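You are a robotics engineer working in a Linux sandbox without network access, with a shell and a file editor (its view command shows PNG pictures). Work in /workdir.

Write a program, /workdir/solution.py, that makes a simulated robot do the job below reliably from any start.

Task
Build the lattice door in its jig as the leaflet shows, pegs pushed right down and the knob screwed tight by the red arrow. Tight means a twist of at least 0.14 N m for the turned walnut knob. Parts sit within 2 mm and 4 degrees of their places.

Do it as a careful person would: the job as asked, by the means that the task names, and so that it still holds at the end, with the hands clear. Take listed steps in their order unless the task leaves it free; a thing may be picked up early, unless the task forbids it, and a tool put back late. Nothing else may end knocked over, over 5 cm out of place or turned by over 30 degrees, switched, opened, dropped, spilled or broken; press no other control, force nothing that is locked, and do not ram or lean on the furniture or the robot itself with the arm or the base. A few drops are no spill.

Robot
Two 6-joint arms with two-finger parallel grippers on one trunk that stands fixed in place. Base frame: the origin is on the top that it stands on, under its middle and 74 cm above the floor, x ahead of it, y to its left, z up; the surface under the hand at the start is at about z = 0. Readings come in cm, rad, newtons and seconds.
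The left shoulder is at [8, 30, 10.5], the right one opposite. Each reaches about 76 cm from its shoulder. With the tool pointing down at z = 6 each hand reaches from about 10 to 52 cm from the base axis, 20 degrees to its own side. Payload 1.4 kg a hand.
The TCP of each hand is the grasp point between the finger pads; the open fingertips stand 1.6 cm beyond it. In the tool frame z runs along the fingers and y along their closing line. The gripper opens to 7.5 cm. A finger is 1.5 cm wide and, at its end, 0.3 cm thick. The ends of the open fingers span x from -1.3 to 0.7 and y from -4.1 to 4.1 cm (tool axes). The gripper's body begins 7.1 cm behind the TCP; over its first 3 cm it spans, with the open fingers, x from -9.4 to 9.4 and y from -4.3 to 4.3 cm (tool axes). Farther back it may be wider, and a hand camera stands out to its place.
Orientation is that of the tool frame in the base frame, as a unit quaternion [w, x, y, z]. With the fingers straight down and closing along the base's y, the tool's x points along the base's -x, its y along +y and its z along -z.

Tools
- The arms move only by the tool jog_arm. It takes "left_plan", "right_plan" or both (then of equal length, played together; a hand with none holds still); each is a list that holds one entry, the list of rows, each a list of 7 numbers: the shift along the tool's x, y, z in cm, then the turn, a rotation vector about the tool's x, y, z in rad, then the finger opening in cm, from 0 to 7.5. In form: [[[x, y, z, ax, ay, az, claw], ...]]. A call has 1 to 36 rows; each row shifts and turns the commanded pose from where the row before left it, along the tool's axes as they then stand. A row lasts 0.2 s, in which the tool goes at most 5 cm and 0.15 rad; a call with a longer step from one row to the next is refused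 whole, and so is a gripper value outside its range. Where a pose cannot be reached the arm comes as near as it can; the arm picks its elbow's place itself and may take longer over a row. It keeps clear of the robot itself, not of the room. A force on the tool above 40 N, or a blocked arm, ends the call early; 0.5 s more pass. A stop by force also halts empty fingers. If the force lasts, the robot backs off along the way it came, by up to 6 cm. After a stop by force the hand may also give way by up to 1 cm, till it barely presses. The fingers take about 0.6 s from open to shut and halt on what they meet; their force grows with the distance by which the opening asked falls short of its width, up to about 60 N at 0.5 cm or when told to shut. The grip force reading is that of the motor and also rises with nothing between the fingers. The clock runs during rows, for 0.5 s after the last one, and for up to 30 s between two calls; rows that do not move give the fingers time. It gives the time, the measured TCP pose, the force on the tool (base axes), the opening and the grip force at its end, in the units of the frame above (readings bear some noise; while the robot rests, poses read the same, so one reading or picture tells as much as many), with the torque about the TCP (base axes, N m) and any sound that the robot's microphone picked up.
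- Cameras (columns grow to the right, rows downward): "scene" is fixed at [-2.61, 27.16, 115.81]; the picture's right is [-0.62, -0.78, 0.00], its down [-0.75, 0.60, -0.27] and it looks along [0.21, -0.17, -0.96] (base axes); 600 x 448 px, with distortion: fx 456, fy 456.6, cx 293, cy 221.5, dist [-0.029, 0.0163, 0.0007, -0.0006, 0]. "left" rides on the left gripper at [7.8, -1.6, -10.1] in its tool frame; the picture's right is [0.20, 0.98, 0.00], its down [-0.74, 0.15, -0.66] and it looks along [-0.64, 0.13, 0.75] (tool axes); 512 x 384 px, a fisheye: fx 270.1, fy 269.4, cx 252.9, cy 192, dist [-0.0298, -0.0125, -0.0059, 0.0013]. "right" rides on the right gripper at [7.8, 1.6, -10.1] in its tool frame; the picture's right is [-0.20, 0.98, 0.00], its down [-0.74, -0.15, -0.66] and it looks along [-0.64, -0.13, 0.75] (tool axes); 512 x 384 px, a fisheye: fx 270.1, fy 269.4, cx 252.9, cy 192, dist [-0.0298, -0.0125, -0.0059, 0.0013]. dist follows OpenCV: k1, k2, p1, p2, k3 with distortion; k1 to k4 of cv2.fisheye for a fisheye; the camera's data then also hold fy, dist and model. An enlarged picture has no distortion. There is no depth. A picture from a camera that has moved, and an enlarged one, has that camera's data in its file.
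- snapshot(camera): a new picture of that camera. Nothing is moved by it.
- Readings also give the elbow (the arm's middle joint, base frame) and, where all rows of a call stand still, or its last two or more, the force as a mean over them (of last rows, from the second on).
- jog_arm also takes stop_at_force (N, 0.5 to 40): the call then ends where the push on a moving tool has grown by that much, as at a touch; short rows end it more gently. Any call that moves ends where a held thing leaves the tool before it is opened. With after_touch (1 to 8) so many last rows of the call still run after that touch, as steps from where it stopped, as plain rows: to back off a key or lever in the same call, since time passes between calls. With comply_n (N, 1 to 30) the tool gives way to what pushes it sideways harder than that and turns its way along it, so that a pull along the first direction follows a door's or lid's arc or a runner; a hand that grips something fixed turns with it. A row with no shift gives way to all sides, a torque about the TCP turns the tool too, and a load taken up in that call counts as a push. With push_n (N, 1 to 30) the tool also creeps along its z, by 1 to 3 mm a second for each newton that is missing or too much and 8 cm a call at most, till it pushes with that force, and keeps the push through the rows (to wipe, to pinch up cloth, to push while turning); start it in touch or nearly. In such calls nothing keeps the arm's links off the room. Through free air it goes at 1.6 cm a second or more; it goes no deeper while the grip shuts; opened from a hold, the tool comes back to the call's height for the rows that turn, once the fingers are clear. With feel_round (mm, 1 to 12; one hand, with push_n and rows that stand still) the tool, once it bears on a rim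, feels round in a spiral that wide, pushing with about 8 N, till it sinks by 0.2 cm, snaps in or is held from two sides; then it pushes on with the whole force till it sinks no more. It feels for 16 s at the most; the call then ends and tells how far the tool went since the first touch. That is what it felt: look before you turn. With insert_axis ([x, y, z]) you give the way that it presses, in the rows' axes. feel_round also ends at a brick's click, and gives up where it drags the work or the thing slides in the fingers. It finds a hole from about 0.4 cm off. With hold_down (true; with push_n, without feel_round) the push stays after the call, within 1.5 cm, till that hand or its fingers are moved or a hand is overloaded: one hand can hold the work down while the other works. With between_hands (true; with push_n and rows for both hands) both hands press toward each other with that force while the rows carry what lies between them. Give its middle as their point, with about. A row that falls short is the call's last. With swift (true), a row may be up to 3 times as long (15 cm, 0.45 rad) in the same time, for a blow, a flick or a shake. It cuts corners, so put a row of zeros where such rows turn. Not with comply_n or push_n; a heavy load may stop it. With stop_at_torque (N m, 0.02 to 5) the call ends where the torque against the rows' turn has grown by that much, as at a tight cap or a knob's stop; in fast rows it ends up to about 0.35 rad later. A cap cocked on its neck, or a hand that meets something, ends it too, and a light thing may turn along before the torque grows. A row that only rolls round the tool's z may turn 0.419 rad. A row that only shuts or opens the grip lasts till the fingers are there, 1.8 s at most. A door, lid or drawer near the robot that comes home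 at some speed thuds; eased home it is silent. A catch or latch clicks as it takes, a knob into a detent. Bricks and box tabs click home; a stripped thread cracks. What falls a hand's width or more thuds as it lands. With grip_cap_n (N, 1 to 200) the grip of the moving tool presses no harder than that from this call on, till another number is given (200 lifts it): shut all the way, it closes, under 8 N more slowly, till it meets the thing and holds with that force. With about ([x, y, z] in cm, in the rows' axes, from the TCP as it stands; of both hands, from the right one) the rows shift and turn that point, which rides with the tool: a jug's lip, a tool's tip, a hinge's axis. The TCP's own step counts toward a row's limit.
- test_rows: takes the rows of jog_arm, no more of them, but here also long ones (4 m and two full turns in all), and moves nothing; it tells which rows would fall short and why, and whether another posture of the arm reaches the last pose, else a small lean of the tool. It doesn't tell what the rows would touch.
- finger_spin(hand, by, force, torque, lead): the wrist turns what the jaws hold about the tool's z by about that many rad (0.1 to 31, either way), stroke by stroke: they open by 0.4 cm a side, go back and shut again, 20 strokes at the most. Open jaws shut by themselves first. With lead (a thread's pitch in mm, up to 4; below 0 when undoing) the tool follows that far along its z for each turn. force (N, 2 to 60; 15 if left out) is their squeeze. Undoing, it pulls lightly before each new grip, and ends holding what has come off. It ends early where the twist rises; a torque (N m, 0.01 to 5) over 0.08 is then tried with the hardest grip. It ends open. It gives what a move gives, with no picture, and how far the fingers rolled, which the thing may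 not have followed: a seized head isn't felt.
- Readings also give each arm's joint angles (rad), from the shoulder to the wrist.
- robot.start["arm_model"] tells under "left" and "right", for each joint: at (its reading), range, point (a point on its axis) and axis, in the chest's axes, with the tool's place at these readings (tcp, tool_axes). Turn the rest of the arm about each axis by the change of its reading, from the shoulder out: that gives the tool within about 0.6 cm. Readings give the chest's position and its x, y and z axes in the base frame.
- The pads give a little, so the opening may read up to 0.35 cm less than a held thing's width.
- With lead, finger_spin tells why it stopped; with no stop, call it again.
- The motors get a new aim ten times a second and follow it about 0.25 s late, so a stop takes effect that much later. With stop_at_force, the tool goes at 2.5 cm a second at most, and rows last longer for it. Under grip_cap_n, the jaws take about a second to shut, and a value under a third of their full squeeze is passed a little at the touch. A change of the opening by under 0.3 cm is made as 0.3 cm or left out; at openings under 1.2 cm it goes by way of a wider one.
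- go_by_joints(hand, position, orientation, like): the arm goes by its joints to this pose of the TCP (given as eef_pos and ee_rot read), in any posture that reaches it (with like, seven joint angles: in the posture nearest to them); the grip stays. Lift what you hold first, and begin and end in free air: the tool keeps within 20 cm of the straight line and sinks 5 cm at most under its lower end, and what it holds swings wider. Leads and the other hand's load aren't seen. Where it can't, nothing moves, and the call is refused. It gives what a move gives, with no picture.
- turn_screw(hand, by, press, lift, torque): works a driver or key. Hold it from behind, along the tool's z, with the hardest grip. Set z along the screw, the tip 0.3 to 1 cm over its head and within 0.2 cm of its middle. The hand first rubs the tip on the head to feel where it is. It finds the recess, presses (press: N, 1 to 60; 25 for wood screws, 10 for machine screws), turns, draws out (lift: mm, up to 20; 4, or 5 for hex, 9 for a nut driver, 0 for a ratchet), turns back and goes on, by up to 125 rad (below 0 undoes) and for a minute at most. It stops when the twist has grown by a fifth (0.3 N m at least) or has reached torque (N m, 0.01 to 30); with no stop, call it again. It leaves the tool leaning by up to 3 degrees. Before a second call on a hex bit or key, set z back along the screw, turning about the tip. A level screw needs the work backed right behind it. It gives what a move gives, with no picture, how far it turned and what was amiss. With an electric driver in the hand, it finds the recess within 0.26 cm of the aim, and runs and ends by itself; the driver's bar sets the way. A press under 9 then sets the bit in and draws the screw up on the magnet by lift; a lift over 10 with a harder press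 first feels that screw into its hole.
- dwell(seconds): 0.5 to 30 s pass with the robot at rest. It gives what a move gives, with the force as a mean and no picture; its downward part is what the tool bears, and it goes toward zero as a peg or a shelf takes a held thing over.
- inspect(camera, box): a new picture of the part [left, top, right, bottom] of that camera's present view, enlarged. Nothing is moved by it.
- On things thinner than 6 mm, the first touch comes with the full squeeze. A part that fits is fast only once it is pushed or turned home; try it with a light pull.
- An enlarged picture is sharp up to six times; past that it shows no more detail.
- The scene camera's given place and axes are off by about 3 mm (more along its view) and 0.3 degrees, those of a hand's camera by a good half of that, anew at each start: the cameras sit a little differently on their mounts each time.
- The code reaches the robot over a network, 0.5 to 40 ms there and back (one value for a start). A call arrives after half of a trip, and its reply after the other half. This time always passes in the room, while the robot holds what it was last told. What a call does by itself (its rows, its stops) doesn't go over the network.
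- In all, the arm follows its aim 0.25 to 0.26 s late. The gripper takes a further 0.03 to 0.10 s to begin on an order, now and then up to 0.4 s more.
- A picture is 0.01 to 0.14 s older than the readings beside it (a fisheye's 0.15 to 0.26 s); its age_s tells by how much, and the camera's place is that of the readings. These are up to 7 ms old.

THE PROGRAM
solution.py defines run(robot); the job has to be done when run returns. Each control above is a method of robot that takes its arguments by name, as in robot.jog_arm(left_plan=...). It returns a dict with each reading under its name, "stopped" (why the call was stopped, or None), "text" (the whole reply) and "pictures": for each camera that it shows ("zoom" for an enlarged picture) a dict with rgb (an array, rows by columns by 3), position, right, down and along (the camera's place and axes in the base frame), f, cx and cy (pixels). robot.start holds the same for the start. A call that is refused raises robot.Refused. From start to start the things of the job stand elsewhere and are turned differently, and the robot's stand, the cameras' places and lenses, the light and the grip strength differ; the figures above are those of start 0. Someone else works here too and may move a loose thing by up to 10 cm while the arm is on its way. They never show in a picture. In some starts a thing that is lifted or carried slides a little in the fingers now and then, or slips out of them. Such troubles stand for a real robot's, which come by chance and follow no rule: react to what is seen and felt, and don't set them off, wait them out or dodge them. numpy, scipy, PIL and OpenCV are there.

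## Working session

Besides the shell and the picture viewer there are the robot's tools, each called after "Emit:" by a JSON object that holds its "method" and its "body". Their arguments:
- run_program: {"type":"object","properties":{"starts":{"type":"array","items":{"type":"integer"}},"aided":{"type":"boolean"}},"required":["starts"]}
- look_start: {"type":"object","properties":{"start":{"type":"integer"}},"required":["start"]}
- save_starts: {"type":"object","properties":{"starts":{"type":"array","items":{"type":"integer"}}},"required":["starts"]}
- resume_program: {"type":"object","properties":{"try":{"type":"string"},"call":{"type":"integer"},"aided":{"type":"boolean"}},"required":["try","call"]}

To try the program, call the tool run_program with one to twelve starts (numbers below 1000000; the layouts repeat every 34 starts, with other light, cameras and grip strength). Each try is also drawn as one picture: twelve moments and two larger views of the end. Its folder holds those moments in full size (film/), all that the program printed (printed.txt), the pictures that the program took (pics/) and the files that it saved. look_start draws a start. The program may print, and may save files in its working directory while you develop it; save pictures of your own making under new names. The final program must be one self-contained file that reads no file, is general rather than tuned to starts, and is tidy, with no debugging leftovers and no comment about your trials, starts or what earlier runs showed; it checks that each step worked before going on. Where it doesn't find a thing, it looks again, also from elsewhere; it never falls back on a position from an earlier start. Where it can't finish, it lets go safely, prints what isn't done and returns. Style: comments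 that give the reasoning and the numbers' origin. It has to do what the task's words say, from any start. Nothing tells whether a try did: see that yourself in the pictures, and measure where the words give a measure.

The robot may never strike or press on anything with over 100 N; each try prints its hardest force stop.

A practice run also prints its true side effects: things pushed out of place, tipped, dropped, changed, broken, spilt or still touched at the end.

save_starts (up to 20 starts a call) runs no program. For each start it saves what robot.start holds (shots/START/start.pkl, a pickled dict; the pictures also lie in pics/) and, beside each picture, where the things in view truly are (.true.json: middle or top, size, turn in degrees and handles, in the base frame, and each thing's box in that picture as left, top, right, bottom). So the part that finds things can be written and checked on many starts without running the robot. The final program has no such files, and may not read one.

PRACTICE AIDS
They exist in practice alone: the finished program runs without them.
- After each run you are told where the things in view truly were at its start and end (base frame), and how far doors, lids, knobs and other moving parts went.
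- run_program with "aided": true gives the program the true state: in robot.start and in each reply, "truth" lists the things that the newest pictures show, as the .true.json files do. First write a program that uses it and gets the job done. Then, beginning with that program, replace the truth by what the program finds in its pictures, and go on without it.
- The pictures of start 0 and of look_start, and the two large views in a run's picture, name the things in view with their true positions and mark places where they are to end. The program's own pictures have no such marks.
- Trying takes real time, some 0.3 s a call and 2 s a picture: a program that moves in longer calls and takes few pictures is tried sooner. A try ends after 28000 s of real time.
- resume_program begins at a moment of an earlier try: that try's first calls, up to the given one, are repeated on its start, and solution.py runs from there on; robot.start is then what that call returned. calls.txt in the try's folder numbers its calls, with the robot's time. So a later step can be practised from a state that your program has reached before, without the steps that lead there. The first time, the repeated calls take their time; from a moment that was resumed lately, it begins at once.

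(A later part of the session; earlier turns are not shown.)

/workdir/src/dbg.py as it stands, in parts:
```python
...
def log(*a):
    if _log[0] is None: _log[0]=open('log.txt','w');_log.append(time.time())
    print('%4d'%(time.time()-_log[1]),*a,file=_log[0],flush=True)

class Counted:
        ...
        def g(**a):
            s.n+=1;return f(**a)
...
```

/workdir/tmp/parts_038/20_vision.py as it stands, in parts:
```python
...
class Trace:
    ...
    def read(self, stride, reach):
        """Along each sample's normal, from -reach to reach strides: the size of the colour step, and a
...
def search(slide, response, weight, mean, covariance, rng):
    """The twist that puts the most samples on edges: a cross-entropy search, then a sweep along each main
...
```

Emit:
{"method": "run_program", "body": {"starts": [17,18,19,20,21,23,25,26,27,28,32,33], "aided": true}}

```text
start 17: the program ran to its end; ended at 1988 s after 3360 calls; force stops 0; side effects: none; picture: runs/039_start17/film.png
truly, at the start (base frame, cm): studded cherry stile middle [26.7, 40.7, 1.2], turned -1.0 degrees; cherry door rail middle [35.5, 54.1, 0.8], turned -178.0 degrees; plain cherry stile middle [32.4, 48.5, 0.8], turned 2.0 degrees; cherry door rail middle [21.9, 71.1, 0.8], turned 80.0 degrees; long lattice bar middle [33.5, 2.5, 1.5], turned 0.0 degrees; long lattice bar middle [33.5, -0.5, 1.5], turned 0.0 degrees; short lattice bar middle [33.5, -3.5, 1.5], turned 0.0 degrees; short lattice bar middle [15.8, -4.4, 0.6], turned 114.0 degrees; short lattice bar middle [33.5, -9.5, 1.5], turned 0.0 degrees; pointed walnut brace middle [20.0, -21.1, 1.1], turned 179.0 degrees; walnut peg middle [24.8, -25.6, 1.4], turned 72.0 degrees; pointed walnut brace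 middle [55.0, -20.7, 0.6], turned 109.0 degrees; walnut peg middle [41.5, -28.1, 1.4], turned 154.0 degrees; pointed walnut brace middle [43.8, -5.1, 1.5], turned 106.0 degrees; walnut peg middle [39.1, -21.5, 2.3], turned -90.0 degrees; pointed walnut brace middle [55.6, -5.1, 0.6], turned -38.0 degrees
truly, at the end (base frame, cm): studded cherry stile middle [25.5, 22.1, 2.4], turned -90.0 degrees; cherry door rail middle [34.1, 33.1, 2.0], turned 180.0 degrees; plain cherry stile middle [42.6, 21.9, 2.0], turned 90.0 degrees; cherry door rail middle [34.0, 10.9, 2.0], turned 0.0 degrees; long lattice bar middle [36.5, 22.0, 2.2], turned -90.0 degrees; long lattice bar middle [31.5, 22.0, 2.2], turned -90.0 degrees; short lattice bar middle [34.0, 22.0, 2.2], turned 0.0 degrees; short lattice bar middle [34.0, 17.0, 2.2], turned 180.0 degrees; short lattice bar middle [34.0, 27.0, 2.2], turned 0.0 degrees; pointed walnut brace middle [29.0, 29.6, 2.2], turned 45.0 degrees; walnut peg middle [25.4, 11.0, 2.6], turned 11.0 degrees; pointed walnut brace middle [39.0, 14.5, 2.2], turned -135.0 degrees; walnut peg middle [25.5, 33.1, 2.6], turned -57.0 degrees; pointed walnut brace middle [29.0, 14.6, 2.2], turned 135.0 degrees; walnut peg middle [42.6, 10.9, 2.6], turned 11.0 degrees; pointed walnut brace middle [39.1, 29.4, 2.2], turned 135.0 degrees
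The door is built.

start 18: the program ran to its end; ended at 1996 s after 3258 calls; force stops 0; side effects: none; picture: runs/039_start18/film.png
truly, at the start (base frame, cm): studded cherry stile middle [37.2, 41.6, 1.2], turned -1.0 degrees; cherry door rail middle [34.2, 54.2, 0.8], turned 176.0 degrees; plain cherry stile middle [33.2, 48.5, 0.8], turned -1.0 degrees; cherry door rail middle [44.6, 65.8, 0.8], turned 146.0 degrees; long lattice bar middle [33.5, 2.5, 1.5], turned 0.0 degrees; long lattice bar middle [50.6, 2.7, 0.6], turned 85.0 degrees; short lattice bar middle [38.4, -7.6, 1.5], turned -83.0 degrees; short lattice bar middle [22.4, -9.5, 1.5], turned -86.0 degrees; short lattice bar middle [9.2, 12.3, 0.6], turned -145.0 degrees; walnut peg middle [32.5, -21.5, 2.3], turned -90.0 degrees; pointed walnut brace middle [10.0, -7.4, 0.6], turned -120.0 degrees; walnut peg middle [45.4, -29.0, 1.4], turned -159.0 degrees; pointed walnut brace middle [51.1, -16.0, 0.6], turned 7.0 degrees; walnut peg middle [39.1, -21.5, 2.3], turned -90.0 degrees; pointed walnut brace middle [25.5, -13.4, 1.5], turned 76.0 degrees; walnut peg middle [41.5, -31.0, 1.4], turned 58.0 degrees
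truly, at the end (base frame, cm): studded cherry stile middle [25.5, 22.0, 2.4], turned -90.0 degrees; cherry door rail middle [34.0, 10.9, 2.0], turned 0.0 degrees; plain cherry stile middle [42.6, 21.9, 2.0], turned 90.0 degrees; cherry door rail middle [34.1, 33.0, 2.0], turned 180.0 degrees; long lattice bar middle [31.5, 22.0, 2.2], turned -90.0 degrees; long lattice bar middle [36.5, 22.0, 2.2], turned -90.0 degrees; short lattice bar middle [34.0, 27.0, 2.2], turned 180.0 degrees; short lattice bar middle [34.0, 17.0, 2.2], turned 0.0 degrees; short lattice bar middle [34.0, 22.0, 2.2], turned 0.0 degrees; pointed walnut brace middle [39.0, 29.4, 2.2], turned 135.0 degrees; walnut peg middle [25.4, 11.0, 2.6], turned -146.0 degrees; pointed walnut brace middle [29.1, 14.5, 2.2], turned -45.0 degrees; walnut peg middle [42.6, 10.9, 2.6], turned 11.0 degrees; pointed walnut brace middle [39.0, 14.5, 2.2], turned -135.0 degrees; pointed walnut brace middle [29.1, 29.5, 2.2], turned -135.0 degrees; walnut peg middle [42.6, 33.0, 2.6], turned -146.0 degrees
The door is built.

start 19: the program ran to its end; ended at 1815 s after 2626 calls; force stops 0; side effects: none; picture: runs/039_start19/film.png
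truly, at the start (base frame, cm): studded cherry stile middle [35.1, 0.8, 1.2], turned 3.0 degrees; cherry door rail middle [25.9, 13.6, 0.8], turned -177.0 degrees; plain cherry stile middle [34.4, 6.8, 0.8], turned 4.0 degrees; cherry door rail middle [46.6, 22.6, 0.8], turned 34.0 degrees; long lattice bar middle [14.6, -10.2, 0.6], turned 114.0 degrees; long lattice bar middle [22.6, -67.0, 1.2], turned -94.0 degrees; short lattice bar middle [43.0, -36.4, 1.5], turned -12.0 degrees; short lattice bar middle [62.0, -45.3, 0.6], turned -12.0 degrees; short lattice bar middle [12.2, -44.8, 0.6], turned 87.0 degrees; pointed walnut brace middle [36.5, -42.6, 1.5], turned 7.0 degrees; walnut peg middle [38.3, -63.7, 1.4], turned 83.0 degrees; pointed walnut brace middle [35.1, -68.9, 0.6], turned -129.0 degrees; walnut peg middle [35.8, -61.5, 2.3], turned -90.0 degrees; pointed walnut brace middle [49.7, -43.9, 0.6], turned 30.0 degrees; walnut peg middle [44.0, -71.4, 1.4], turned 180.0 degrees; pointed walnut brace middle [32.8, -47.5, 1.5], turned 153.0 degrees
truly, at the end (base frame, cm): studded cherry stile middle [25.5, -18.0, 2.4], turned -90.0 degrees; cherry door rail middle [34.0, -29.1, 2.0], turned 0.0 degrees; plain cherry stile middle [42.6, -18.1, 2.0], turned 90.0 degrees; cherry door rail middle [34.1, -7.0, 2.0], turned 180.0 degrees; long lattice bar middle [31.5, -18.0, 2.2], turned 90.0 degrees; long lattice bar middle [36.5, -18.0, 2.2], turned 90.0 degrees; short lattice bar middle [34.0, -18.1, 2.2], turned 0.0 degrees; short lattice bar middle [34.0, -13.1, 2.2], turned 0.0 degrees; short lattice bar middle [34.0, -23.0, 2.2], turned 180.0 degrees; pointed walnut brace middle [29.0, -25.5, 2.2], turned -45.0 degrees; pointed walnut brace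 middle [39.1, -25.5, 2.2], turned -135.0 degrees; walnut peg middle [25.4, -29.1, 2.6], turned -124.0 degrees; pointed walnut brace middle [39.0, -10.6, 2.2], turned -46.0 degrees; walnut peg middle [42.6, -7.0, 2.6], turned -124.0 degrees; pointed walnut brace middle [29.0, -10.5, 2.2], turned -135.0 degrees; walnut peg middle [42.6, -29.1, 2.6], turned -79.0 degrees
The door is built.

start 20: the program ran to its end; ended at 1880 s after 2712 calls; force stops 0; side effects: none; picture: runs/039_start20/film.png
truly, at the start (base frame, cm): studded cherry stile middle [38.4, 20.9, 1.2], turned -177.0 degrees; cherry door rail middle [33.7, 35.4, 0.8], turned 177.0 degrees; plain cherry stile middle [33.8, 27.9, 0.8], turned -2.0 degrees; cherry door rail middle [33.9, 45.8, 0.8], turned -7.0 degrees; long lattice bar middle [33.5, -17.5, 1.5], turned 0.0 degrees; long lattice bar middle [39.8, -26.5, 1.5], turned 1.0 degrees; short lattice bar middle [33.5, -23.5, 1.5], turned 0.0 degrees; short lattice bar middle [11.0, -44.7, 0.6], turned 54.0 degrees; short lattice bar middle [33.5, -29.5, 1.5], turned 0.0 degrees; pointed walnut brace middle [47.0, -31.9, 1.1], turned 13.0 degrees; walnut peg middle [26.0, -32.4, 2.3], turned -69.0 degrees; pointed walnut brace middle [12.4, -12.5, 0.6], turned 145.0 degrees; walnut peg middle [32.2, -35.8, 2.3], turned -172.0 degrees; pointed walnut brace middle [50.3, -42.6, 0.6], turned 92.0 degrees; walnut peg middle [28.3, -44.1, 1.4], turned 97.0 degrees; pointed walnut brace middle [20.0, -24.6, 1.1], turned 166.0 degrees
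truly, at the end (base frame, cm): studded cherry stile middle [25.5, 2.0, 2.4], turned -90.0 degrees; cherry door rail middle [34.1, 13.1, 2.0], turned 180.0 degrees; plain cherry stile middle [42.6, 1.9, 2.0], turned 90.0 degrees; cherry door rail middle [34.0, -9.1, 2.0], turned 0.0 degrees; long lattice bar middle [31.5, 2.0, 2.2], turned 90.0 degrees; long lattice bar middle [36.5, 2.0, 2.2], turned 90.0 degrees; short lattice bar middle [34.0, 2.0, 2.2], turned 0.0 degrees; short lattice bar middle [34.0, 7.0, 2.2], turned 180.0 degrees; short lattice bar middle [34.0, -3.0, 2.2], turned 0.0 degrees; pointed walnut brace middle [39.0, 9.4, 2.2], turned 134.0 degrees; walnut peg middle [25.5, 13.1, 2.6], turned 56.0 degrees; pointed walnut brace middle [29.1, 9.5, 2.2], turned -135.0 degrees; walnut peg middle [25.4, -9.0, 2.6], turned -124.0 degrees; pointed walnut brace middle [29.1, -5.5, 2.2], turned -45.0 degrees; walnut peg middle [42.6, -9.1, 2.6], turned 101.0 degrees; pointed walnut brace middle [39.1, -5.5, 2.2], turned -135.0 degrees
The door is built.

start 21: the program ran to its end; ended at 1866 s after 3366 calls; force stops 0; side effects: none; picture: runs/039_start21/film.png
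truly, at the start (base frame, cm): studded cherry stile middle [31.6, 32.1, 1.2], turned -5.0 degrees; cherry door rail middle [22.6, 43.6, 0.8], turned -176.0 degrees; plain cherry stile middle [34.5, 37.5, 0.8], turned 0.0 degrees; cherry door rail middle [50.6, 45.6, 0.8], turned -14.0 degrees; long lattice bar middle [33.5, -7.5, 1.5], turned 0.0 degrees; long lattice bar middle [33.5, -10.5, 1.5], turned 0.0 degrees; short lattice bar middle [59.3, -23.4, 0.6], turned 142.0 degrees; short lattice bar middle [14.3, -19.7, 0.6], turned -31.0 degrees; short lattice bar middle [12.8, -2.4, 0.6], turned -129.0 degrees; pointed walnut brace middle [19.1, 8.8, 1.2], turned -143.0 degrees; walnut peg middle [33.7, -34.2, 1.4], turned -125.0 degrees; pointed walnut brace middle [18.1, -37.9, 0.6], turned 171.0 degrees; walnut peg middle [33.8, -29.0, 2.3], turned 177.0 degrees; pointed walnut brace middle [26.0, -38.8, 0.6], turned -144.0 degrees; walnut peg middle [40.7, -40.5, 1.4], turned 171.0 degrees; pointed walnut brace middle [39.4, -4.1, 0.6], turned -169.0 degrees
truly, at the end (base frame, cm): studded cherry stile middle [25.5, 12.0, 2.4], turned -90.0 degrees; cherry door rail middle [34.1, 23.0, 2.0], turned 180.0 degrees; plain cherry stile middle [42.6, 11.9, 2.0], turned 90.0 degrees; cherry door rail middle [34.0, 0.9, 2.0], turned 0.0 degrees; long lattice bar middle [31.6, 12.0, 2.2], turned -90.0 degrees; long lattice bar middle [36.6, 11.9, 2.2], turned -90.0 degrees; short lattice bar middle [34.1, 17.0, 2.2], turned 0.0 degrees; short lattice bar middle [34.0, 7.0, 2.2], turned 180.0 degrees; short lattice bar middle [34.0, 12.0, 2.2], turned 0.0 degrees; pointed walnut brace middle [29.0, 4.6, 2.2], turned -44.0 degrees; walnut peg middle [25.4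, 0.9, 2.6], turned -124.0 degrees; pointed walnut brace middle [39.1, 4.5, 2.2], turned 45.0 degrees; walnut peg middle [25.5, 23.1, 2.6], turned -57.0 degrees; pointed walnut brace middle [29.0, 19.5, 2.2], turned 45.0 degrees; walnut peg middle [42.6, 23.0, 2.6], turned -56.0 degrees; pointed walnut brace middle [39.1, 19.5, 2.2], turned -45.0 degrees
The door is built.

start 23: the program ran to its end; ended at 2330 s after 3816 calls; force stops 0; side effects: none; picture: runs/039_start23/film.png
truly, at the start (base frame, cm): studded cherry stile middle [39.1, 41.1, 1.2], turned 5.0 degrees; cherry door rail middle [35.2, 55.2, 0.8], turned 180.0 degrees; plain cherry stile middle [28.0, 49.1, 0.8], turned 0.0 degrees; cherry door rail middle [28.8, 64.4, 0.8], turned -177.0 degrees; long lattice bar middle [33.5, 2.5, 1.5], turned 0.0 degrees; long lattice bar middle [33.5, -0.5, 1.5], turned 0.0 degrees; short lattice bar middle [33.5, -3.5, 1.5], turned 0.0 degrees; short lattice bar middle [49.8, 22.1, 0.6], turned 96.0 degrees; short lattice bar middle [13.1, -10.1, 0.6], turned 35.0 degrees; pointed walnut brace middle [33.5, -30.8, 0.6], turned -32.0 degrees; walnut peg middle [28.4, -27.0, 1.4], turned 89.0 degrees; pointed walnut brace middle [54.3, -25.2, 0.6], turned -103.0 degrees; walnut peg middle [46.0, -25.7, 1.4], turned -101.0 degrees; pointed walnut brace middle [35.4, -10.8, 1.5], turned -10.0 degrees; walnut peg middle [41.4, -17.0, 2.3], turned 59.0 degrees; pointed walnut brace middle [59.0, -15.5, 0.6], turned 140.0 degrees
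truly, at the end (base frame, cm): studded cherry stile middle [25.5, 22.0, 2.4], turned -90.0 degrees; cherry door rail middle [34.1, 33.0, 2.0], turned 180.0 degrees; plain cherry stile middle [42.6, 21.9, 2.0], turned 90.0 degrees; cherry door rail middle [34.0, 10.9, 2.0], turned 0.0 degrees; long lattice bar middle [36.6, 22.0, 2.2], turned -90.0 degrees; long lattice bar middle [31.6, 22.0, 2.2], turned -90.0 degrees; short lattice bar middle [34.0, 17.0, 2.2], turned 0.0 degrees; short lattice bar middle [34.0, 22.0, 2.2], turned 0.0 degrees; short lattice bar middle [34.1, 27.0, 2.2], turned 0.0 degrees; pointed walnut brace middle [29.0, 29.5, 2.2], turned -135.0 degrees; walnut peg middle [25.4, 11.0, 2.6], turned -124.0 degrees; pointed walnut brace middle [39.0, 14.5, 2.2], turned -136.0 degrees; pointed walnut brace middle [29.0, 14.5, 2.2], turned -45.0 degrees; walnut peg middle [42.6, 10.9, 2.6], turned -124.0 degrees; pointed walnut brace middle [39.1, 29.4, 2.2], turned -45.0 degrees; walnut peg middle [42.6, 33.0, 2.6], turned -146.0 degrees
The door is built.

start 25: the program ran to its end; ended at 1921 s after 3102 calls; force stops 0; side effects: none; picture: runs/039_start25/film.png
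truly, at the start (base frame, cm): studded cherry stile middle [23.7, 23.4, 1.2], turned -173.0 degrees; cherry door rail middle [32.5, 39.5, 0.8], turned -7.0 degrees; plain cherry stile middle [31.8, 10.9, 0.8], turned -1.0 degrees; cherry door rail middle [37.4, 32.4, 0.8], turned 3.0 degrees; long lattice bar middle [28.9, -40.9, 1.5], turned 7.0 degrees; long lattice bar middle [55.0, -37.1, 0.6], turned -45.0 degrees; short lattice bar middle [43.9, -36.5, 1.5], turned 82.0 degrees; short lattice bar middle [33.5, -36.5, 1.5], turned 0.0 degrees; short lattice bar middle [32.9, -62.5, 0.6], turned 152.0 degrees; pointed walnut brace middle [17.7, -21.5, 0.6], turned -112.0 degrees; walnut peg middle [19.4, -51.2, 1.4], turned -81.0 degrees; pointed walnut brace middle [20.7, -35.7, 0.8], turned -24.0 degrees; walnut peg middle [35.8, -51.5, 2.3], turned -90.0 degrees; pointed walnut brace middle [12.4, -49.8, 0.6], turned -131.0 degrees; walnut peg middle [47.6, -55.5, 1.4], turned 131.0 degrees; pointed walnut brace middle [31.8, -46.4, 1.5], turned 69.0 degrees
truly, at the end (base frame, cm): studded cherry stile middle [25.5, -8.0, 2.4], turned -90.0 degrees; cherry door rail middle [34.1, 3.0, 2.0], turned 180.0 degrees; plain cherry stile middle [42.6, -8.1, 2.0], turned 90.0 degrees; cherry door rail middle [34.0, -19.1, 2.0], turned 0.0 degrees; long lattice bar middle [31.5, -8.0, 2.2], turned 90.0 degrees; long lattice bar middle [36.5, -8.0, 2.2], turned 90.0 degrees; short lattice bar middle [34.0, -8.0, 2.2], turned -180.0 degrees; short lattice bar middle [34.0, -13.0, 2.2], turned 0.0 degrees; short lattice bar middle [34.0, -3.1, 2.2], turned -180.0 degrees; pointed walnut brace middle [39.1, -15.5, 2.2], turned -135.0 degrees; walnut peg middle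 [25.4, -19.1, 2.6], turned 11.0 degrees; pointed walnut brace middle [39.0, -0.5, 2.2], turned -46.0 degrees; pointed walnut brace middle [29.0, -15.6, 2.2], turned -45.0 degrees; walnut peg middle [42.6, -19.1, 2.6], turned -169.0 degrees; pointed walnut brace middle [29.1, -0.5, 2.2], turned -135.0 degrees; walnut peg middle [42.6, 3.0, 2.6], turned -11.0 degrees
The door is built.

start 26: the program ran to its end; ended at 2186 s after 3549 calls; force stops 0; side effects: none; picture: runs/039_start26/film.png
truly, at the start (base frame, cm): studded cherry stile middle [38.4, 41.2, 1.2], turned 171.0 degrees; cherry door rail middle [30.0, 66.5, 0.8], turned 174.0 degrees; plain cherry stile middle [40.1, 51.7, 0.8], turned -5.0 degrees; cherry door rail middle [14.6, 49.1, 0.8], turned 10.0 degrees; long lattice bar middle [50.8, 9.2, 0.6], turned -84.0 degrees; long lattice bar middle [33.5, -0.5, 1.5], turned 0.0 degrees; short lattice bar middle [29.9, -30.4, 0.6], turned 7.0 degrees; short lattice bar middle [33.5, -6.5, 1.5], turned 0.0 degrees; short lattice bar middle [33.5, -9.5, 1.5], turned 0.0 degrees; pointed walnut brace middle [20.2, -17.3, 0.2], turned -58.0 degrees; walnut peg middle [32.5, -21.5, 2.3], turned -90.0 degrees; pointed walnut brace middle [35.0, 4.6, 1.3], turned 47.0 degrees; walnut peg middle [38.8, -15.2, 2.3], turned 57.0 degrees; pointed walnut brace middle [21.2, -8.8, 0.8], turned 129.0 degrees; walnut peg middle [40.5, -12.2, 2.3], turned -46.0 degrees; pointed walnut brace middle [58.3, -18.3, 0.6], turned 91.0 degrees
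truly, at the end (base frame, cm): studded cherry stile middle [25.5, 22.0, 2.4], turned -90.0 degrees; cherry door rail middle [34.0, 10.9, 2.0], turned 0.0 degrees; plain cherry stile middle [42.6, 21.9, 2.0], turned 90.0 degrees; cherry door rail middle [34.1, 33.0, 2.0], turned 180.0 degrees; long lattice bar middle [36.5, 22.0, 2.2], turned -90.0 degrees; long lattice bar middle [31.5, 22.0, 2.2], turned -90.0 degrees; short lattice bar middle [34.0, 27.0, 2.2], turned 180.0 degrees; short lattice bar middle [34.0, 17.0, 2.2], turned 0.0 degrees; short lattice bar middle [34.0, 22.0, 2.2], turned 0.0 degrees; pointed walnut brace middle [29.0, 29.5, 2.2], turned 45.0 degrees; walnut peg middle [25.4, 10.9, 2.6], turned 124.0 degrees; pointed walnut brace middle [29.0, 14.5, 2.2], turned 135.0 degrees; walnut peg middle [25.5, 33.0, 2.6], turned -169.0 degrees; pointed walnut brace middle [39.1, 29.4, 2.2], turned 135.0 degrees; walnut peg middle [42.6, 10.9, 2.6], turned -11.0 degrees; pointed walnut brace middle [39.1, 14.5, 2.2], turned -135.0 degrees
The door is built.

start 27: the program ran to its end; ended at 2093 s after 2838 calls; force stops 0; side effects: none; picture: runs/039_start27/film.png
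truly, at the start (base frame, cm): studded cherry stile middle [34.9, 37.5, 1.2], turned 2.0 degrees; cherry door rail middle [31.0, 47.8, 0.8], turned -178.0 degrees; plain cherry stile middle [34.9, 42.2, 0.8], turned -1.0 degrees; cherry door rail middle [26.8, 60.8, 0.8], turned -128.0 degrees; long lattice bar middle [47.7, -14.2, 0.6], turned 92.0 degrees; long lattice bar middle [33.5, -5.5, 1.5], turned 0.0 degrees; short lattice bar middle [33.5, -8.5, 1.5], turned 0.0 degrees; short lattice bar middle [33.5, -11.5, 1.5], turned 0.0 degrees; short lattice bar middle [33.5, -14.5, 1.5], turned 0.0 degrees; pointed walnut brace middle [38.9, 0.5, 0.6], turned 20.0 degrees; walnut peg middle [22.3, -32.0, 1.4], turned 20.0 degrees; pointed walnut brace middle [28.1, -26.4, 1.5], turned -62.0 degrees; walnut peg middle [32.0, -35.5, 1.4], turned 122.0 degrees; pointed walnut brace middle [43.8, -14.3, 1.5], turned 103.0 degrees; walnut peg middle [38.9, -24.4, 2.3], turned -20.0 degrees; pointed walnut brace middle [53.1, -24.7, 0.6], turned -108.0 degrees
truly, at the end (base frame, cm): studded cherry stile middle [25.5, 17.0, 2.4], turned -90.0 degrees; cherry door rail middle [34.0, 6.0, 2.0], turned 0.0 degrees; plain cherry stile middle [42.6, 17.0, 2.0], turned 90.0 degrees; cherry door rail middle [34.1, 28.1, 2.0], turned 180.0 degrees; long lattice bar middle [36.5, 17.0, 2.2], turned 90.0 degrees; long lattice bar middle [31.5, 17.0, 2.2], turned -90.0 degrees; short lattice bar middle [34.0, 17.0, 2.2], turned 0.0 degrees; short lattice bar middle [34.0, 12.0, 2.2], turned 0.0 degrees; short lattice bar middle [34.0, 22.0, 2.2], turned 180.0 degrees; pointed walnut brace middle [29.0, 24.5, 2.2], turned -135.0 degrees; walnut peg middle [25.4, 6.0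, 2.6], turned 56.0 degrees; pointed walnut brace middle [29.0, 9.5, 2.2], turned -45.0 degrees; walnut peg middle [25.5, 28.1, 2.6], turned -79.0 degrees; pointed walnut brace middle [39.0, 24.4, 2.2], turned 135.0 degrees; walnut peg middle [42.6, 5.9, 2.6], turned 11.0 degrees; pointed walnut brace middle [39.0, 9.5, 2.2], turned -135.0 degrees
The door is built.

start 28: the program ran to its end; ended at 1994 s after 2276 calls; force stops 0; side effects: none; picture: runs/039_start28/film.png
truly, at the start (base frame, cm): studded cherry stile middle [31.6, 1.3, 1.2], turned -5.0 degrees; cherry door rail middle [33.1, 12.8, 0.8], turned -179.0 degrees; plain cherry stile middle [34.3, 7.3, 0.8], turned -2.0 degrees; cherry door rail middle [34.3, 26.4, 0.8], turned 143.0 degrees; long lattice bar middle [8.8, -59.0, 0.6], turned 119.0 degrees; long lattice bar middle [49.2, -27.0, 0.6], turned -88.0 degrees; short lattice bar middle [17.7, -43.7, 1.1], turned 148.0 degrees; short lattice bar middle [49.6, -59.7, 1.2], turned 1.0 degrees; short lattice bar middle [33.5, -49.5, 1.5], turned 0.0 degrees; pointed walnut brace middle [25.7, -72.4, 0.6], turned 57.0 degrees; walnut peg middle [35.3, -68.0, 1.4], turned -124.0 degrees; pointed walnut brace middle [51.9, -47.7, 0.6], turned 11.0 degrees; walnut peg middle [35.8, -61.5, 2.3], turned -90.0 degrees; pointed walnut brace middle [62.2, -59.9, 0.6], turned -102.0 degrees; walnut peg middle [38.0, -59.3, 2.3], turned 178.0 degrees; pointed walnut brace middle [56.9, -66.9, 0.6], turned 2.0 degrees
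truly, at the end (base frame, cm): studded cherry stile middle [25.5, -18.1, 2.4], turned -90.0 degrees; cherry door rail middle [34.0, -29.1, 2.0], turned 0.0 degrees; plain cherry stile middle [42.6, -18.1, 2.0], turned 90.0 degrees; cherry door rail middle [34.1, -7.0, 2.0], turned 180.0 degrees; long lattice bar middle [36.5, -18.0, 2.2], turned -90.0 degrees; long lattice bar middle [31.5, -18.0, 2.2], turned -90.0 degrees; short lattice bar middle [34.0, -18.0, 2.2], turned -180.0 degrees; short lattice bar middle [34.1, -13.0, 2.2], turned 0.0 degrees; short lattice bar middle [34.0, -23.0, 2.2], turned 0.0 degrees; pointed walnut brace middle [29.0, -25.5, 2.2], turned -45.0 degrees; walnut peg middle [25.4, -29.1, 2.6], turned 169.0 degrees; pointed walnut brace middle [29.1, -10.5, 2.2], turned 44.0 degrees; pointed walnut brace middle [39.1, -10.6, 2.2], turned 136.0 degrees; walnut peg middle [42.6, -29.1, 2.6], turned 146.0 degrees; pointed walnut brace middle [39.0, -25.5, 2.2], turned 45.0 degrees; walnut peg middle [42.6, -7.0, 2.6], turned 146.0 degrees
The door is built.

start 32: the program ran to its end; ended at 3496 s after 4942 calls; force stops 0; side effects: none; picture: runs/039_start32/film.png
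truly, at the start (base frame, cm): studded cherry stile middle [32.8, 37.0, 1.2], turned 2.0 degrees; cherry door rail middle [34.8, 49.6, 0.8], turned -170.0 degrees; plain cherry stile middle [25.8, 42.6, 0.8], turned -2.0 degrees; cherry door rail middle [10.8, 52.1, 0.8], turned -159.0 degrees; long lattice bar middle [11.0, 5.2, 0.6], turned -93.0 degrees; long lattice bar middle [33.5, -5.5, 1.5], turned 0.0 degrees; short lattice bar middle [33.5, -8.5, 1.5], turned 0.0 degrees; short lattice bar middle [57.0, -13.0, 0.6], turned 130.0 degrees; short lattice bar middle [24.4, -16.2, 1.5], turned -178.0 degrees; pointed walnut brace middle [51.6, 1.0, 0.6], turned -79.0 degrees; walnut peg middle [34.8, -36.7, 1.4], turned 121.0 degrees; pointed walnut brace middle [38.2, 1.5, 0.6], turned 176.0 degrees; walnut peg middle [33.6, -22.4, 2.3], turned -173.0 degrees; pointed walnut brace middle [51.3, -35.8, 0.6], turned -131.0 degrees; walnut peg middle [47.5, -20.9, 1.4], turned 145.0 degrees; pointed walnut brace middle [24.7, -24.5, 1.5], turned -94.0 degrees
truly, at the end (base frame, cm): studded cherry stile middle [25.4, 17.0, 2.4], turned -90.0 degrees; cherry door rail middle [34.0, 28.1, 2.0], turned -180.0 degrees; plain cherry stile middle [42.6, 17.1, 2.0], turned 90.0 degrees; cherry door rail middle [33.9, 5.9, 2.0], turned 0.0 degrees; long lattice bar middle [31.5, 17.0, 2.2], turned -90.0 degrees; long lattice bar middle [36.5, 17.0, 2.2], turned -90.0 degrees; short lattice bar middle [34.0, 17.0, 2.2], turned 0.0 degrees; short lattice bar middle [34.0, 22.0, 2.2], turned 0.0 degrees; short lattice bar middle [33.9, 12.0, 2.2], turned 0.0 degrees; pointed walnut brace middle [38.9, 9.6, 2.2], turned 45.0 degrees; walnut peg middle [42.6, 28.1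, 2.6], turned -101.0 degrees; pointed walnut brace middle [38.2, 1.8, 0.6], turned -180.0 degrees; walnut peg middle [25.4, 5.9, 2.6], turned -169.0 degrees; pointed walnut brace middle [29.0, 24.6, 2.2], turned 45.0 degrees; walnut peg middle [42.5, 6.0, 2.6], turned 126.0 degrees; pointed walnut brace middle [29.0, 9.5, 2.2], turned 134.0 degrees
Stopped, as no brace was to be had. Not fitted: 1 x brace, 1 x knob

start 33: the program ran to its end; ended at 1758 s after 2519 calls; force stops 0; side effects: none; picture: runs/039_start33/film.png
truly, at the start (base frame, cm): studded cherry stile middle [35.0, 0.5, 1.2], turned -4.0 degrees; cherry door rail middle [29.8, 14.6, 0.8], turned 169.0 degrees; plain cherry stile middle [30.8, 6.9, 0.8], turned -2.0 degrees; cherry door rail middle [34.4, 29.9, 0.8], turned -19.0 degrees; long lattice bar middle [18.1, -55.5, 1.1], turned 67.0 degrees; long lattice bar middle [32.3, -39.7, 1.5], turned 2.0 degrees; short lattice bar middle [18.9, -25.0, 0.6], turned -106.0 degrees; short lattice bar middle [32.6, -45.7, 1.5], turned 2.0 degrees; short lattice bar middle [20.1, -72.1, 0.6], turned 37.0 degrees; pointed walnut brace middle [31.7, -52.0, 1.5], turned 166.0 degrees; walnut peg middle [30.2, -68.4, 1.4], turned -133.0 degrees; pointed walnut brace middle [46.9, -67.8, 0.6], turned 170.0 degrees; walnut peg middle [32.6, -58.6, 2.3], turned 126.0 degrees; pointed walnut brace middle [52.7, -46.5, 0.6], turned 23.0 degrees; pointed walnut brace middle [38.9, -65.8, 0.6], turned 140.0 degrees; walnut peg middle [43.3, -54.2, 2.3], turned -174.0 degrees
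truly, at the end (base frame, cm): studded cherry stile middle [25.5, -18.0, 2.4], turned -90.0 degrees; cherry door rail middle [34.1, -6.9, 2.0], turned 180.0 degrees; plain cherry stile middle [42.6, -18.1, 2.0], turned 90.0 degrees; cherry door rail middle [33.9, -29.1, 2.0], turned 0.0 degrees; long lattice bar middle [36.5, -18.0, 2.2], turned -90.0 degrees; long lattice bar middle [31.5, -18.0, 2.2], turned 90.0 degrees; short lattice bar middle [34.0, -18.0, 2.2], turned 180.0 degrees; short lattice bar middle [34.0, -23.0, 2.2], turned 0.0 degrees; short lattice bar middle [34.0, -13.0, 2.2], turned 180.0 degrees; pointed walnut brace middle [29.0, -25.5, 2.2], turned 135.0 degrees; pointed walnut brace middle [39.0, -10.6, 2.2], turned 134.0 degrees; walnut peg middle [25.4, -29.0, 2.6], turned 169.0 degrees; pointed walnut brace middle [38.9, -25.5, 2.2], turned 45.0 degrees; walnut peg middle [42.6, -7.0, 2.6], turned -34.0 degrees; pointed walnut brace middle [29.0, -10.5, 2.2], turned -135.0 degrees; walnut peg middle [42.5, -29.1, 2.6], turned 124.0 degrees
The door is built.
```

```bash
cd /workdir; for s in 17 18 19 20 21 23 25 26 27 28 33; do echo "== $s $(tail -1 runs/039_start$s/log.txt | cut -c1-4) att $(grep -c attempt runs/039_start$s/log.txt) $(grep pinned runs/039_start$s/log.txt | cut -c6-90 | tr '\n' ' ')"; grep -E "TROUBLE|SHORT|STOP" runs/039_start$s/log.txt | cut -c1-130 | head -14; done
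```

```text
== 17 1834 att 17 pinned 0.43 [ -0.486 -31.595   0.      0.      0.      0.126] 
 495 TROUBLE the plain stile is not where it was
 765 TROUBLE the peg is not where it was
1431 TROUBLE the brace is not where it was
== 18 1851 att 18 pinned 0.44 [ -0.501 -31.455   0.      0.      0.      0.001] 
== 19 1774 att 19 pinned 0.52 [ -0.531 -31.477   0.      0.      0.     -0.094] 
== 20 1678 att 17 pinned 0.51 [ -0.497 -31.438   0.      0.      0.      0.041] 
== 21 1809 att 17 pinned 0.65 [ -0.503 -31.481   0.      0.      0.      0.011] 
1169 TROUBLE there is no free way for the left arm
== 23 2028 att 19 pinned 0.46 [ -0.504 -31.446   0.      0.      0.      0.031] pinned 0.50 [ -0.51  -31.507   0.      0.      0.      0.023] pinned 0.50 [ -0.514 -31.514   0.      0.      0.      0.025] 
 528   SHORT left [-0.049  0.449  1.654  1.062  0.031 -1.594] : row 1 (row 1: the arm can't take that pose from this posture; shor
 550   STOP left stopped in row 6 (left hand): the held thing left the tool; the commanded pose is now the measured one
 550 TROUBLE the left arm was stopped: stopped in row 6 (left hand): the held thing left the tool; the commanded pose is now the m
 602   STOP left stopped in row 5 (left hand): the held thing left the tool; the commanded pose is now the measured one
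 602 TROUBLE the left arm was stopped: stopped in row 5 (left hand): the held thing left the tool; the commanded pose is now the m
1242   STOP left stopped in row 7 (left hand): the held thing left the tool; the commanded pose is now the measured one
1242 TROUBLE the left arm was stopped: stopped in row 7 (left hand): the held thing left the tool; the commanded pose is now the m
1732   SHORT right [ 0.282 -0.596  2.46   1.224 -0.026 -0.779] : row 1 (row 1: the arm would meet the robot's body; short by 0.4 c
1733   SHORT right [ 0.286 -0.596  2.46   1.225 -0.026 -0.78 ] : row 1 (row 1: the arm would meet the robot's body; short by 0.6 c
1733   SHORT right [ 0.286 -0.596  2.46   1.225 -0.026 -0.78 ] : row 1 (row 1: the arm would meet the robot's body; short by 0.5 c
1733 TROUBLE the fingers met something beside the knob
1786 TROUBLE no knob was to be had
1793   SHORT right [ 0.563 -0.439  2.457  1.222  0.109 -0.703] : row 2 (row 2: the arm would meet the robot's body; short by 0.3 c
1794   SHORT right [ 0.563 -0.44   2.458  1.222  0.109 -0.703] : row 1 (row 1: the arm would meet the robot's body; short by 0.5 c
== 25 1771 att 18 pinned 0.50 [ -0.524 -31.466   0.      0.      0.     -0.065] 
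 524 TROUBLE there is no free way for the right arm
 552   STOP right stopped in row 6 (right hand): the held thing left the tool; the commanded pose is now the measured one
 552 TROUBLE the right arm was stopped: stopped in row 6 (right hand): the held thing left the tool; the commanded pose is now the
== 26 2090 att 21 pinned 0.40 [ -0.471 -31.582   0.      0.      0.      0.156] 
1656 TROUBLE the brace does not go in
1875 TROUBLE the brace is not to be seen in the fingers
== 27 1885 att 21 pinned 0.48 [ -0.502 -31.446   0.      0.      0.      0.029] 
== 28 1788 att 21 pinned 0.45 [ -0.489 -31.52    0.      0.      0.      0.084] 
1367 TROUBLE the short bar does not go in
1620 TROUBLE the knob is not where it was
== 33 1627 att 17 pinned 0.45 [ -1.406 -30.817   0.      0.      0.      2.356] 
```

```bash
cd /workdir; grep -E "pinned" runs/039_start32/log.txt | head -3; awk '/CHECKPOINT.*brace/{p=1} p' runs/039_start32/log.txt | grep -E "CARRY|TROUBLE|miss \[|sight|  miss|width| id " | cut -c1-200 | head -60; ls runs/039_start32 | grep cp_
```

```text
  86 pinned 0.44 [ -0.48  -31.605   0.      0.      0.      0.186]
 430 pinned 0.49 [ -0.502 -31.41    0.      0.      0.     -0.005]
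1674 pinned 0.46 [ -0.348 -31.436   0.      0.      0.     -0.17 ]
1478 CARRY brace right cost 1.0 +z [ 26.403 -25.496   1.5  ] None  spare 2.0  
1481   sight 0.75 120 [ 0.29  -0.104 -0.019 -0.144  0.162  0.236] arm [-0.006 -0.015  0.077] ends (np.True_, array([0.74, 0.91]), array([61, 60]))
1482   sight 0.76 113 [-0.006 -0.021 -0.005 -0.022  0.031  0.006] arm [-0.018  0.007  0.012] ends (np.True_, array([0.84, 0.89]), array([67, 66]))
1482   grasp miss [-0.001 -0.028 -0.025  0.128 -0.175 -0.084] sag [-0.113 -0.113 -0.27 ] 0.0
1482   width 0.3 0.4 59.1
1515 CARRY brace right cost 2.1 +z [ 53.071 -35.994   0.6  ] [18.923 -1.026  0.6  ]  spare 2.0  
1517   sight 0.49 120 [ 0.16  -0.082 -0.108  0.218  0.242  0.133] arm [-0.005  0.002  0.354] ends (np.True_, array([0.82, 0.79]), array([71, 61]))
1518   sight 0.49 120 [ 0.015  0.01  -0.038  0.074 -0.035  0.033] arm [ 0.011 -0.004  0.068] ends (np.True_, array([0.81, 0.67]), array([81, 68]))
1519   grasp miss [ 0.038  0.017  0.07   0.064  0.177 -0.018] sag [ 0.024 -0.019 -0.31 ] 0.0
1519   width 0.3 0.4 59.4
1547 CARRY brace left cost 0.3 +z [18.947 -0.981  0.6  ] None  spare 2.0  
1550   sight 0.43 109 [-0.568 -0.051  0.02   0.233  0.072 -0.803] arm [-0.003  0.031 -0.068] ends (np.True_, array([0.83, 0.54]), array([65, 65]))
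1551   sight 0.46 107 [ 0.04   0.008  0.019 -0.088  0.021  0.017] arm [ 0.006 -0.028 -0.033] ends (np.True_, array([0.71, 0.48]), array([69, 71]))
1552   grasp miss [ 0.025  0.02   0.031  0.036  0.179 -0.003] sag [-0.004 -0.226 -0.236] 0.0
1552   width 0.3 0.4 59.2
1585 CARRY brace left cost 2.1 +z [52.345  1.052  0.6  ] None  spare 2.0  
1586   sight 0.54 90 [-0.234  0.009 -0.035 -0.14   0.099 -0.017] arm [-0.001  0.009  0.074] ends (np.True_, array([0.7 , 0.45]), array([ 74, 106]))
1588   sight 0.52 99 [ 0.033  0.019  0.025 -0.1   -0.105 -0.131] arm [ 0.013  0.001 -0.041] ends (np.True_, array([0.54, 0.56]), array([ 87, 128]))
1589   grasp miss [-0.023  0.028 -0.036  0.07  -0.15  -0.052] sag [-0.217 -0.262 -0.31 ] 0.0
1589   width 0.28 0.4 59.4
1632 CARRY brace right cost 3.8 +z [39.059  1.07   0.6  ] [18.923 -1.026  0.6  ]  spare 1.0 resort cant
1635   sight 0.72 112 [ 0.068 -0.204 -0.058  0.055  0.037  0.004] arm [ 0.003 -0.01   0.158] ends (np.True_, array([0.84, 0.64]), array([61, 76]))
1636   sight 0.62 112 [ 0.02  -0.065 -0.015  0.076  0.07   0.105] arm [ 0.019 -0.052  0.016] ends (np.True_, array([0.84, 0.57]), array([67, 83]))
1637   grasp miss [-0.087  0.086  0.017 -0.32  -0.094  0.008] sag [-0.258 -0.208 -0.642] 0.0
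1638   width 0.0 0.4 45.5
1638 TROUBLE the fingers did not get the brace squarely
1648 id [39.145  1.43   0.816] 2 [('brace', '+z', 592, (110, 515, 0.3, 0.1)), ('brace', '+z', 588, (513, 109, 0.3, 0.1)), ('brace', '+y', 114, (10, 123, 0.5, 0.2))] []
1686 id [ 17.626 -27.261   0.6  ] 2 [('knob', '+z', 834, (485, 372, 0.2, 0.0)), ('knob', '+z', 830, (487, 368, 0.2, 0.0)), ('knob', '+z', 827, (487, 364, 0.2, 0.0)), ('knob', '+z', 827, (374, 480, 0.2
1697 id [40.851  1.511  1.011] 3 [('brace', '+z', 1239, (540, 700, 0.0, 0.1)), ('brace', '+z', 1220, (694, 526, 0.0, 0.1)), ('brace', '+y', 338, (353, 158, 0.4, 1.2)), ('brace', '+y', 130, (69, 92, 0.
1697 TROUBLE no brace was to be had
1737 id [ 18.058 -26.309   0.6  ] 2 [('knob', '+z', 686, (416, 322, 0.3, 0.1)), ('knob', '+z', 685, (415, 322, 0.3, 0.1)), ('knob', '+z', 684, (325, 413, 0.3, 0.1)), ('knob', '+z', 680, (407, 323, 0.3
1748 id [39.153  1.444  0.879] 3 [('brace', '+z', 848, (506, 348, 0.1, 0.1)), ('brace', '+z', 840, (341, 503, 0.1, 0.1)), ('brace', '+y', 229, (219, 75, 0.1, 1.2)), ('brace', '+y', 168, (77, 133, 0.1,
1748 TROUBLE no brace was to be had
1786 id [ 16.991 -27.305   0.6  ] 2 [('knob', '+z', 747, (436, 422, 0.4, 0.1)), ('knob', '+z', 742, (417, 432, 0.4, 0.1)), ('knob', '+z', 742, (423, 424, 0.4, 0.1)), ('knob', '+z', 739, (434, 418, 0.5
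1797 id [39.158  1.246  0.6  ] 3 [('brace', '+z', 861, (344, 518, 0.1, 0.1)), ('brace', '+z', 858, (516, 344, 0.1, 0.1)), ('brace', '+y', 238, (226, 76, 0.1, 1.2)), ('brace', '+y', 210, (74, 181, 0.1,
1804 id [33.929 26.284  1.8  ] 3 [] []
1804 TROUBLE no brace was to be had
1841 id [ 18.109 -26.924   0.6  ] 2 [('knob', '+z', 931, (483, 478, 0.2, 0.0)), ('knob', '+z', 930, (469, 486, 0.2, 0.0)), ('knob', '+z', 926, (475, 475, 0.2, 0.0)), ('knob', '+z', 924, (471, 482, 0.2
1851 id [28.68  6.5   1.8 ] 3 [] []
1861 id [40.751  1.503  1.   ] 3 [('brace', '+z', 1221, (516, 706, 0.0, 0.1)), ('brace', '+z', 1217, (709, 509, 0.0, 0.1)), ('brace', '+y', 221, (134, 143, 0.1, 1.2))] []
1861 TROUBLE no brace was to be had
1898 id [ 18.012 -26.517   0.6  ] 2 [('knob', '+z', 779, (402, 413, 0.3, 0.1)), ('knob', '+z', 777, (396, 413, 0.2, 0.1)), ('knob', '+z', 777, (401, 414, 0.3, 0.1)), ('knob', '+z', 774, (407, 398, 0.2
1908 id [39.053  1.434  0.671] 3 [('brace', '+z', 866, (349, 518, 0.1, 0.1)), ('brace', '+z', 865, (518, 350, 0.1, 0.1)), ('brace', '+y', 280, (263, 71, 0.2, 1.0)), ('brace', '+y', 195, (76, 165, 0.2,
1908 TROUBLE no brace was to be had
1945 id [ 17.287 -27.27    0.6  ] 2 [('knob', '+z', 675, (430, 351, 0.5, 0.0)), ('knob', '+z', 670, (426, 352, 0.5, 0.0)), ('knob', '+z', 663, (355, 426, 0.5, 0.0)), ('knob', '+z', 656, (420, 349, 0.5
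1955 id [39.059  1.24   0.6  ] 3 [('brace', '+z', 851, (341, 512, 0.1, 0.1)), ('brace', '+z', 841, (504, 344, 0.1, 0.1)), ('brace', '+y', 235, (222, 72, 0.2, 1.1)), ('brace', '+y', 207, (71, 173, 0.1,
1962 id [34.528 26.292  1.8  ] 3 [] []
1962 TROUBLE no brace was to be had
1998 id [ 17.73  -27.168   0.6  ] 2 [('knob', '+z', 818, (467, 370, 0.2, 0.0)), ('knob', '+z', 817, (468, 368, 0.2, 0.0)), ('knob', '+z', 816, (372, 466, 0.2, 0.0)), ('knob', '+z', 814, (464, 367, 0.2
2009 id [40.548  1.512  1.039] 3 [('brace', '+z', 1190, (533, 657, 0.0, 0.1)), ('brace', '+z', 1178, (663, 515, 0.0, 0.1)), ('brace', '+y', 441, (347, 202, 0.2, 1.1)), ('brace', '+y', 393, (166, 340, 
2009 TROUBLE no brace was to be had
2048 id [ 18.156 -26.37    0.6  ] 2 [('knob', '+z', 770, (422, 407, 0.3, 0.1)), ('knob', '+z', 758, (413, 403, 0.3, 0.1)), ('knob', '+z', 756, (396, 418, 0.3, 0.1)), ('knob', '+z', 756, (401, 418, 0.3
2059 id [39.053  1.431  0.638] 3 [('brace', '+z', 859, (520, 345, 0.1, 0.1)), ('brace', '+z', 859, (347, 514, 0.1, 0.1)), ('brace', '+y', 241, (228, 63, 0.2, 1.1)), ('brace', '+y', 163, (72, 122, 0.1,
2059 TROUBLE no brace was to be had
2098 id [ 16.881 -27.119   0.6  ] 2 [('knob', '+z', 778, (446, 411, 0.4, 0.1)), ('knob', '+z', 775, (451, 406, 0.4, 0.1)), ('knob', '+z', 775, (442, 411, 0.4, 0.1)), ('knob', '+z', 772, (406, 445, 0.4
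2107 id [39.059  1.243  0.6  ] 3 [('brace', '+z', 854, (338, 518, 0.1, 0.1)), ('brace', '+z', 851, (513, 341, 0.1, 0.1)), ('brace', '+y', 233, (230, 64, 0.2, 1.2)), ('brace', '+y', 171, (71, 148, 0.1,
2114 id [33.929 26.284  1.8  ] 3 [] []
2114 TROUBLE no brace was to be had
2148 id [ 17.733 -27.172   0.6  ] 2 [('knob', '+z', 821, (369, 470, 0.2, 0.1)), ('knob', '+z', 817, (467, 371, 0.2, 0.1)), ('knob', '+z', 815, (371, 462, 0.2, 0.0)), ('knob', '+z', 813, (473, 363, 0.2
2158 id [40.752  1.496  0.979] 3 [('brace', '+z', 1207, (525, 684, 0.1, 0.1)), ('brace', '+z', 1182, (675, 508, 0.0, 0.1)), ('brace', '+y', 415, (362, 219, 0.3, 1.2)), ('brace', '+y', 226, (66, 234, 0
cp_1009.pkl
cp_1387.pkl
cp_1841.pkl
cp_2853.pkl
cp_335.pkl
cp_565.pkl
cp_723.pkl
```

```bash
cd /workdir; cat > src/s42.py <<'E'
import re,glob,collections,numpy as np,sys
for f in sorted(glob.glob('runs/%s_*/log.txt'%sys.argv[1])):
    L=open(f).read().splitlines();kind=None
    for i,l in enumerate(L):
        m=re.search(r'CARRY (.*?) (left|right)',l)
        if m: kind=m.group(1)+' '+m.group(2)[0]
        if 'watched' in l: w=l.split()[-1][0]
        if ' above ' in l and not kind.startswith('knob'):
            j=i+1
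            while j<len(L) and not re.search('attempt|review|TROUBLE',L[j]): j+=1
            ok=j<len(L) and 'review' in L[j]
            if not ok:
                xs=[x for x in L[i:j] if 'far' in x]
                xs=[x for x in xs if 'seen' in x] or xs[-3:]
                print(f[9:16],l[:4],kind,w,len(xs),' | '.join(('S' if 'seen' in x else '')+'/'.join(' '.join(g.split()) for g in re.findall(r'\[(.*?)\]',x)) for x in xs[:2]+xs[2:][-1:]))
E
python3 src/s42.py 039
```

```text
start18 1074 long bar l T 3 -3.7 2.5 6.4/3.1 9.3 | -3.9 -6.6 5.2/-4.8 8.7 | 0.3 -0. 22.5/1.2 22.
start19 1036 long bar r T 8 S-0.9 0.5 0.8/0.1 2. | S0.9 -0.4 2.2/-0.6 1.1 | S1. -0.2 2.1/0.3 1.1
start19 1127 long bar r T 8 S0.2 0. 4.7/0.6 2.8 | S1.1 0.3 2.5/-0.2 1.4 | S1. -0. 2.1/0.7 0.8
start23 1034 long bar l T 3 -3.7 0.5 8.4/0.8 11.3 | -3.3 -2.1 8./-1.6 10.2 | -0.9 0.9 25./1.4 24.5
start23 1119 long bar l T 3 -3.5 1.2 7.6/1.1 11.1 | -4. -2.2 7.7/-2.3 10.7 | -1.7 2.2 23.4/2.2 24.5
start25  509 studded stile l T 1 S0.5 0.7 0.2/0.6 0.2
start26 1401 brace l T 8 S1. -0.1 2.3/0.4 1.7 | S-1.1 -0.3 1.8/0.1 2.4 | S-0.7 0.1 1.9/0.7 2.5
start26 1466 brace l T 8 S-1.4 -0.4 1.9/-0.2 2.3 | S1.2 0.2 1.9/0.4 2. | S-0.1 1.4 2./1.3 2.4
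start26 1531 brace l T 8 S1.4 -0. 2.1/0.4 1.9 | S-1.2 -0.1 1.8/0.3 2.5 | S-1. 0. 1.7/0.3 2.5
start26 1592 brace l T 8 S-1.5 0.1 1.8/-0. 2.2 | S1. 0.2 1.9/0.4 2.1 | S0.3 0.6 1.8/0.4 2.1
start27 1009 long bar l T 3 7.6 12.6 10.3/12.2 3.3 | 6.3 9.7 9.4/8. 4.1 | 0.7 0.1 27./-0.9 26.
start27 1194 long bar l T 3 -4.3 1.3 6.9/1.3 11. | -5.8 -5.6 5.5/-5. 11.1 | -0.8 0.2 23.8/0.8 25.
start27 1338 short bar l T 3 -3.3 -0.3 5.2/0.9 7. | -3.2 0.2 5.3/1.5 6.9 | -1.3 -0.6 23.5/0.7 24.2
start27 1698 brace l T 1 S10.3 1.5 12.3/1.7 9.6
start28 1128 short bar r T 1 S-0.6 -0.1 4.4/-0.3 3.8
start28 1199 short bar r T 2 S0.8 0.5 5.2/0.1 3.7 | S0.5 0.2 4.6/0.1 4.3
start28 1276 short bar r T 1 S-0.7 0. 4.3/-0.3 4.2
start28 1324 short bar r T 2 S0.7 0.1 4.8/-0.1 3.8 | S0.8 0. 4.5/-0.2 4.3
start32 1028 long bar l T 3 -2.3 6.9 8.3/6.2 10.8 | -3.1 4.7 7.2/4.9 10.9 | -0.4 1.5 24.7/1.8 25.4
start32 1097 long bar l T 3 -2.5 6.9 7.6/5.4 10.7 | -3.5 3.7 7.4/4.1 10.5 | -1.6 1.1 23.8/1.4 24.9
```

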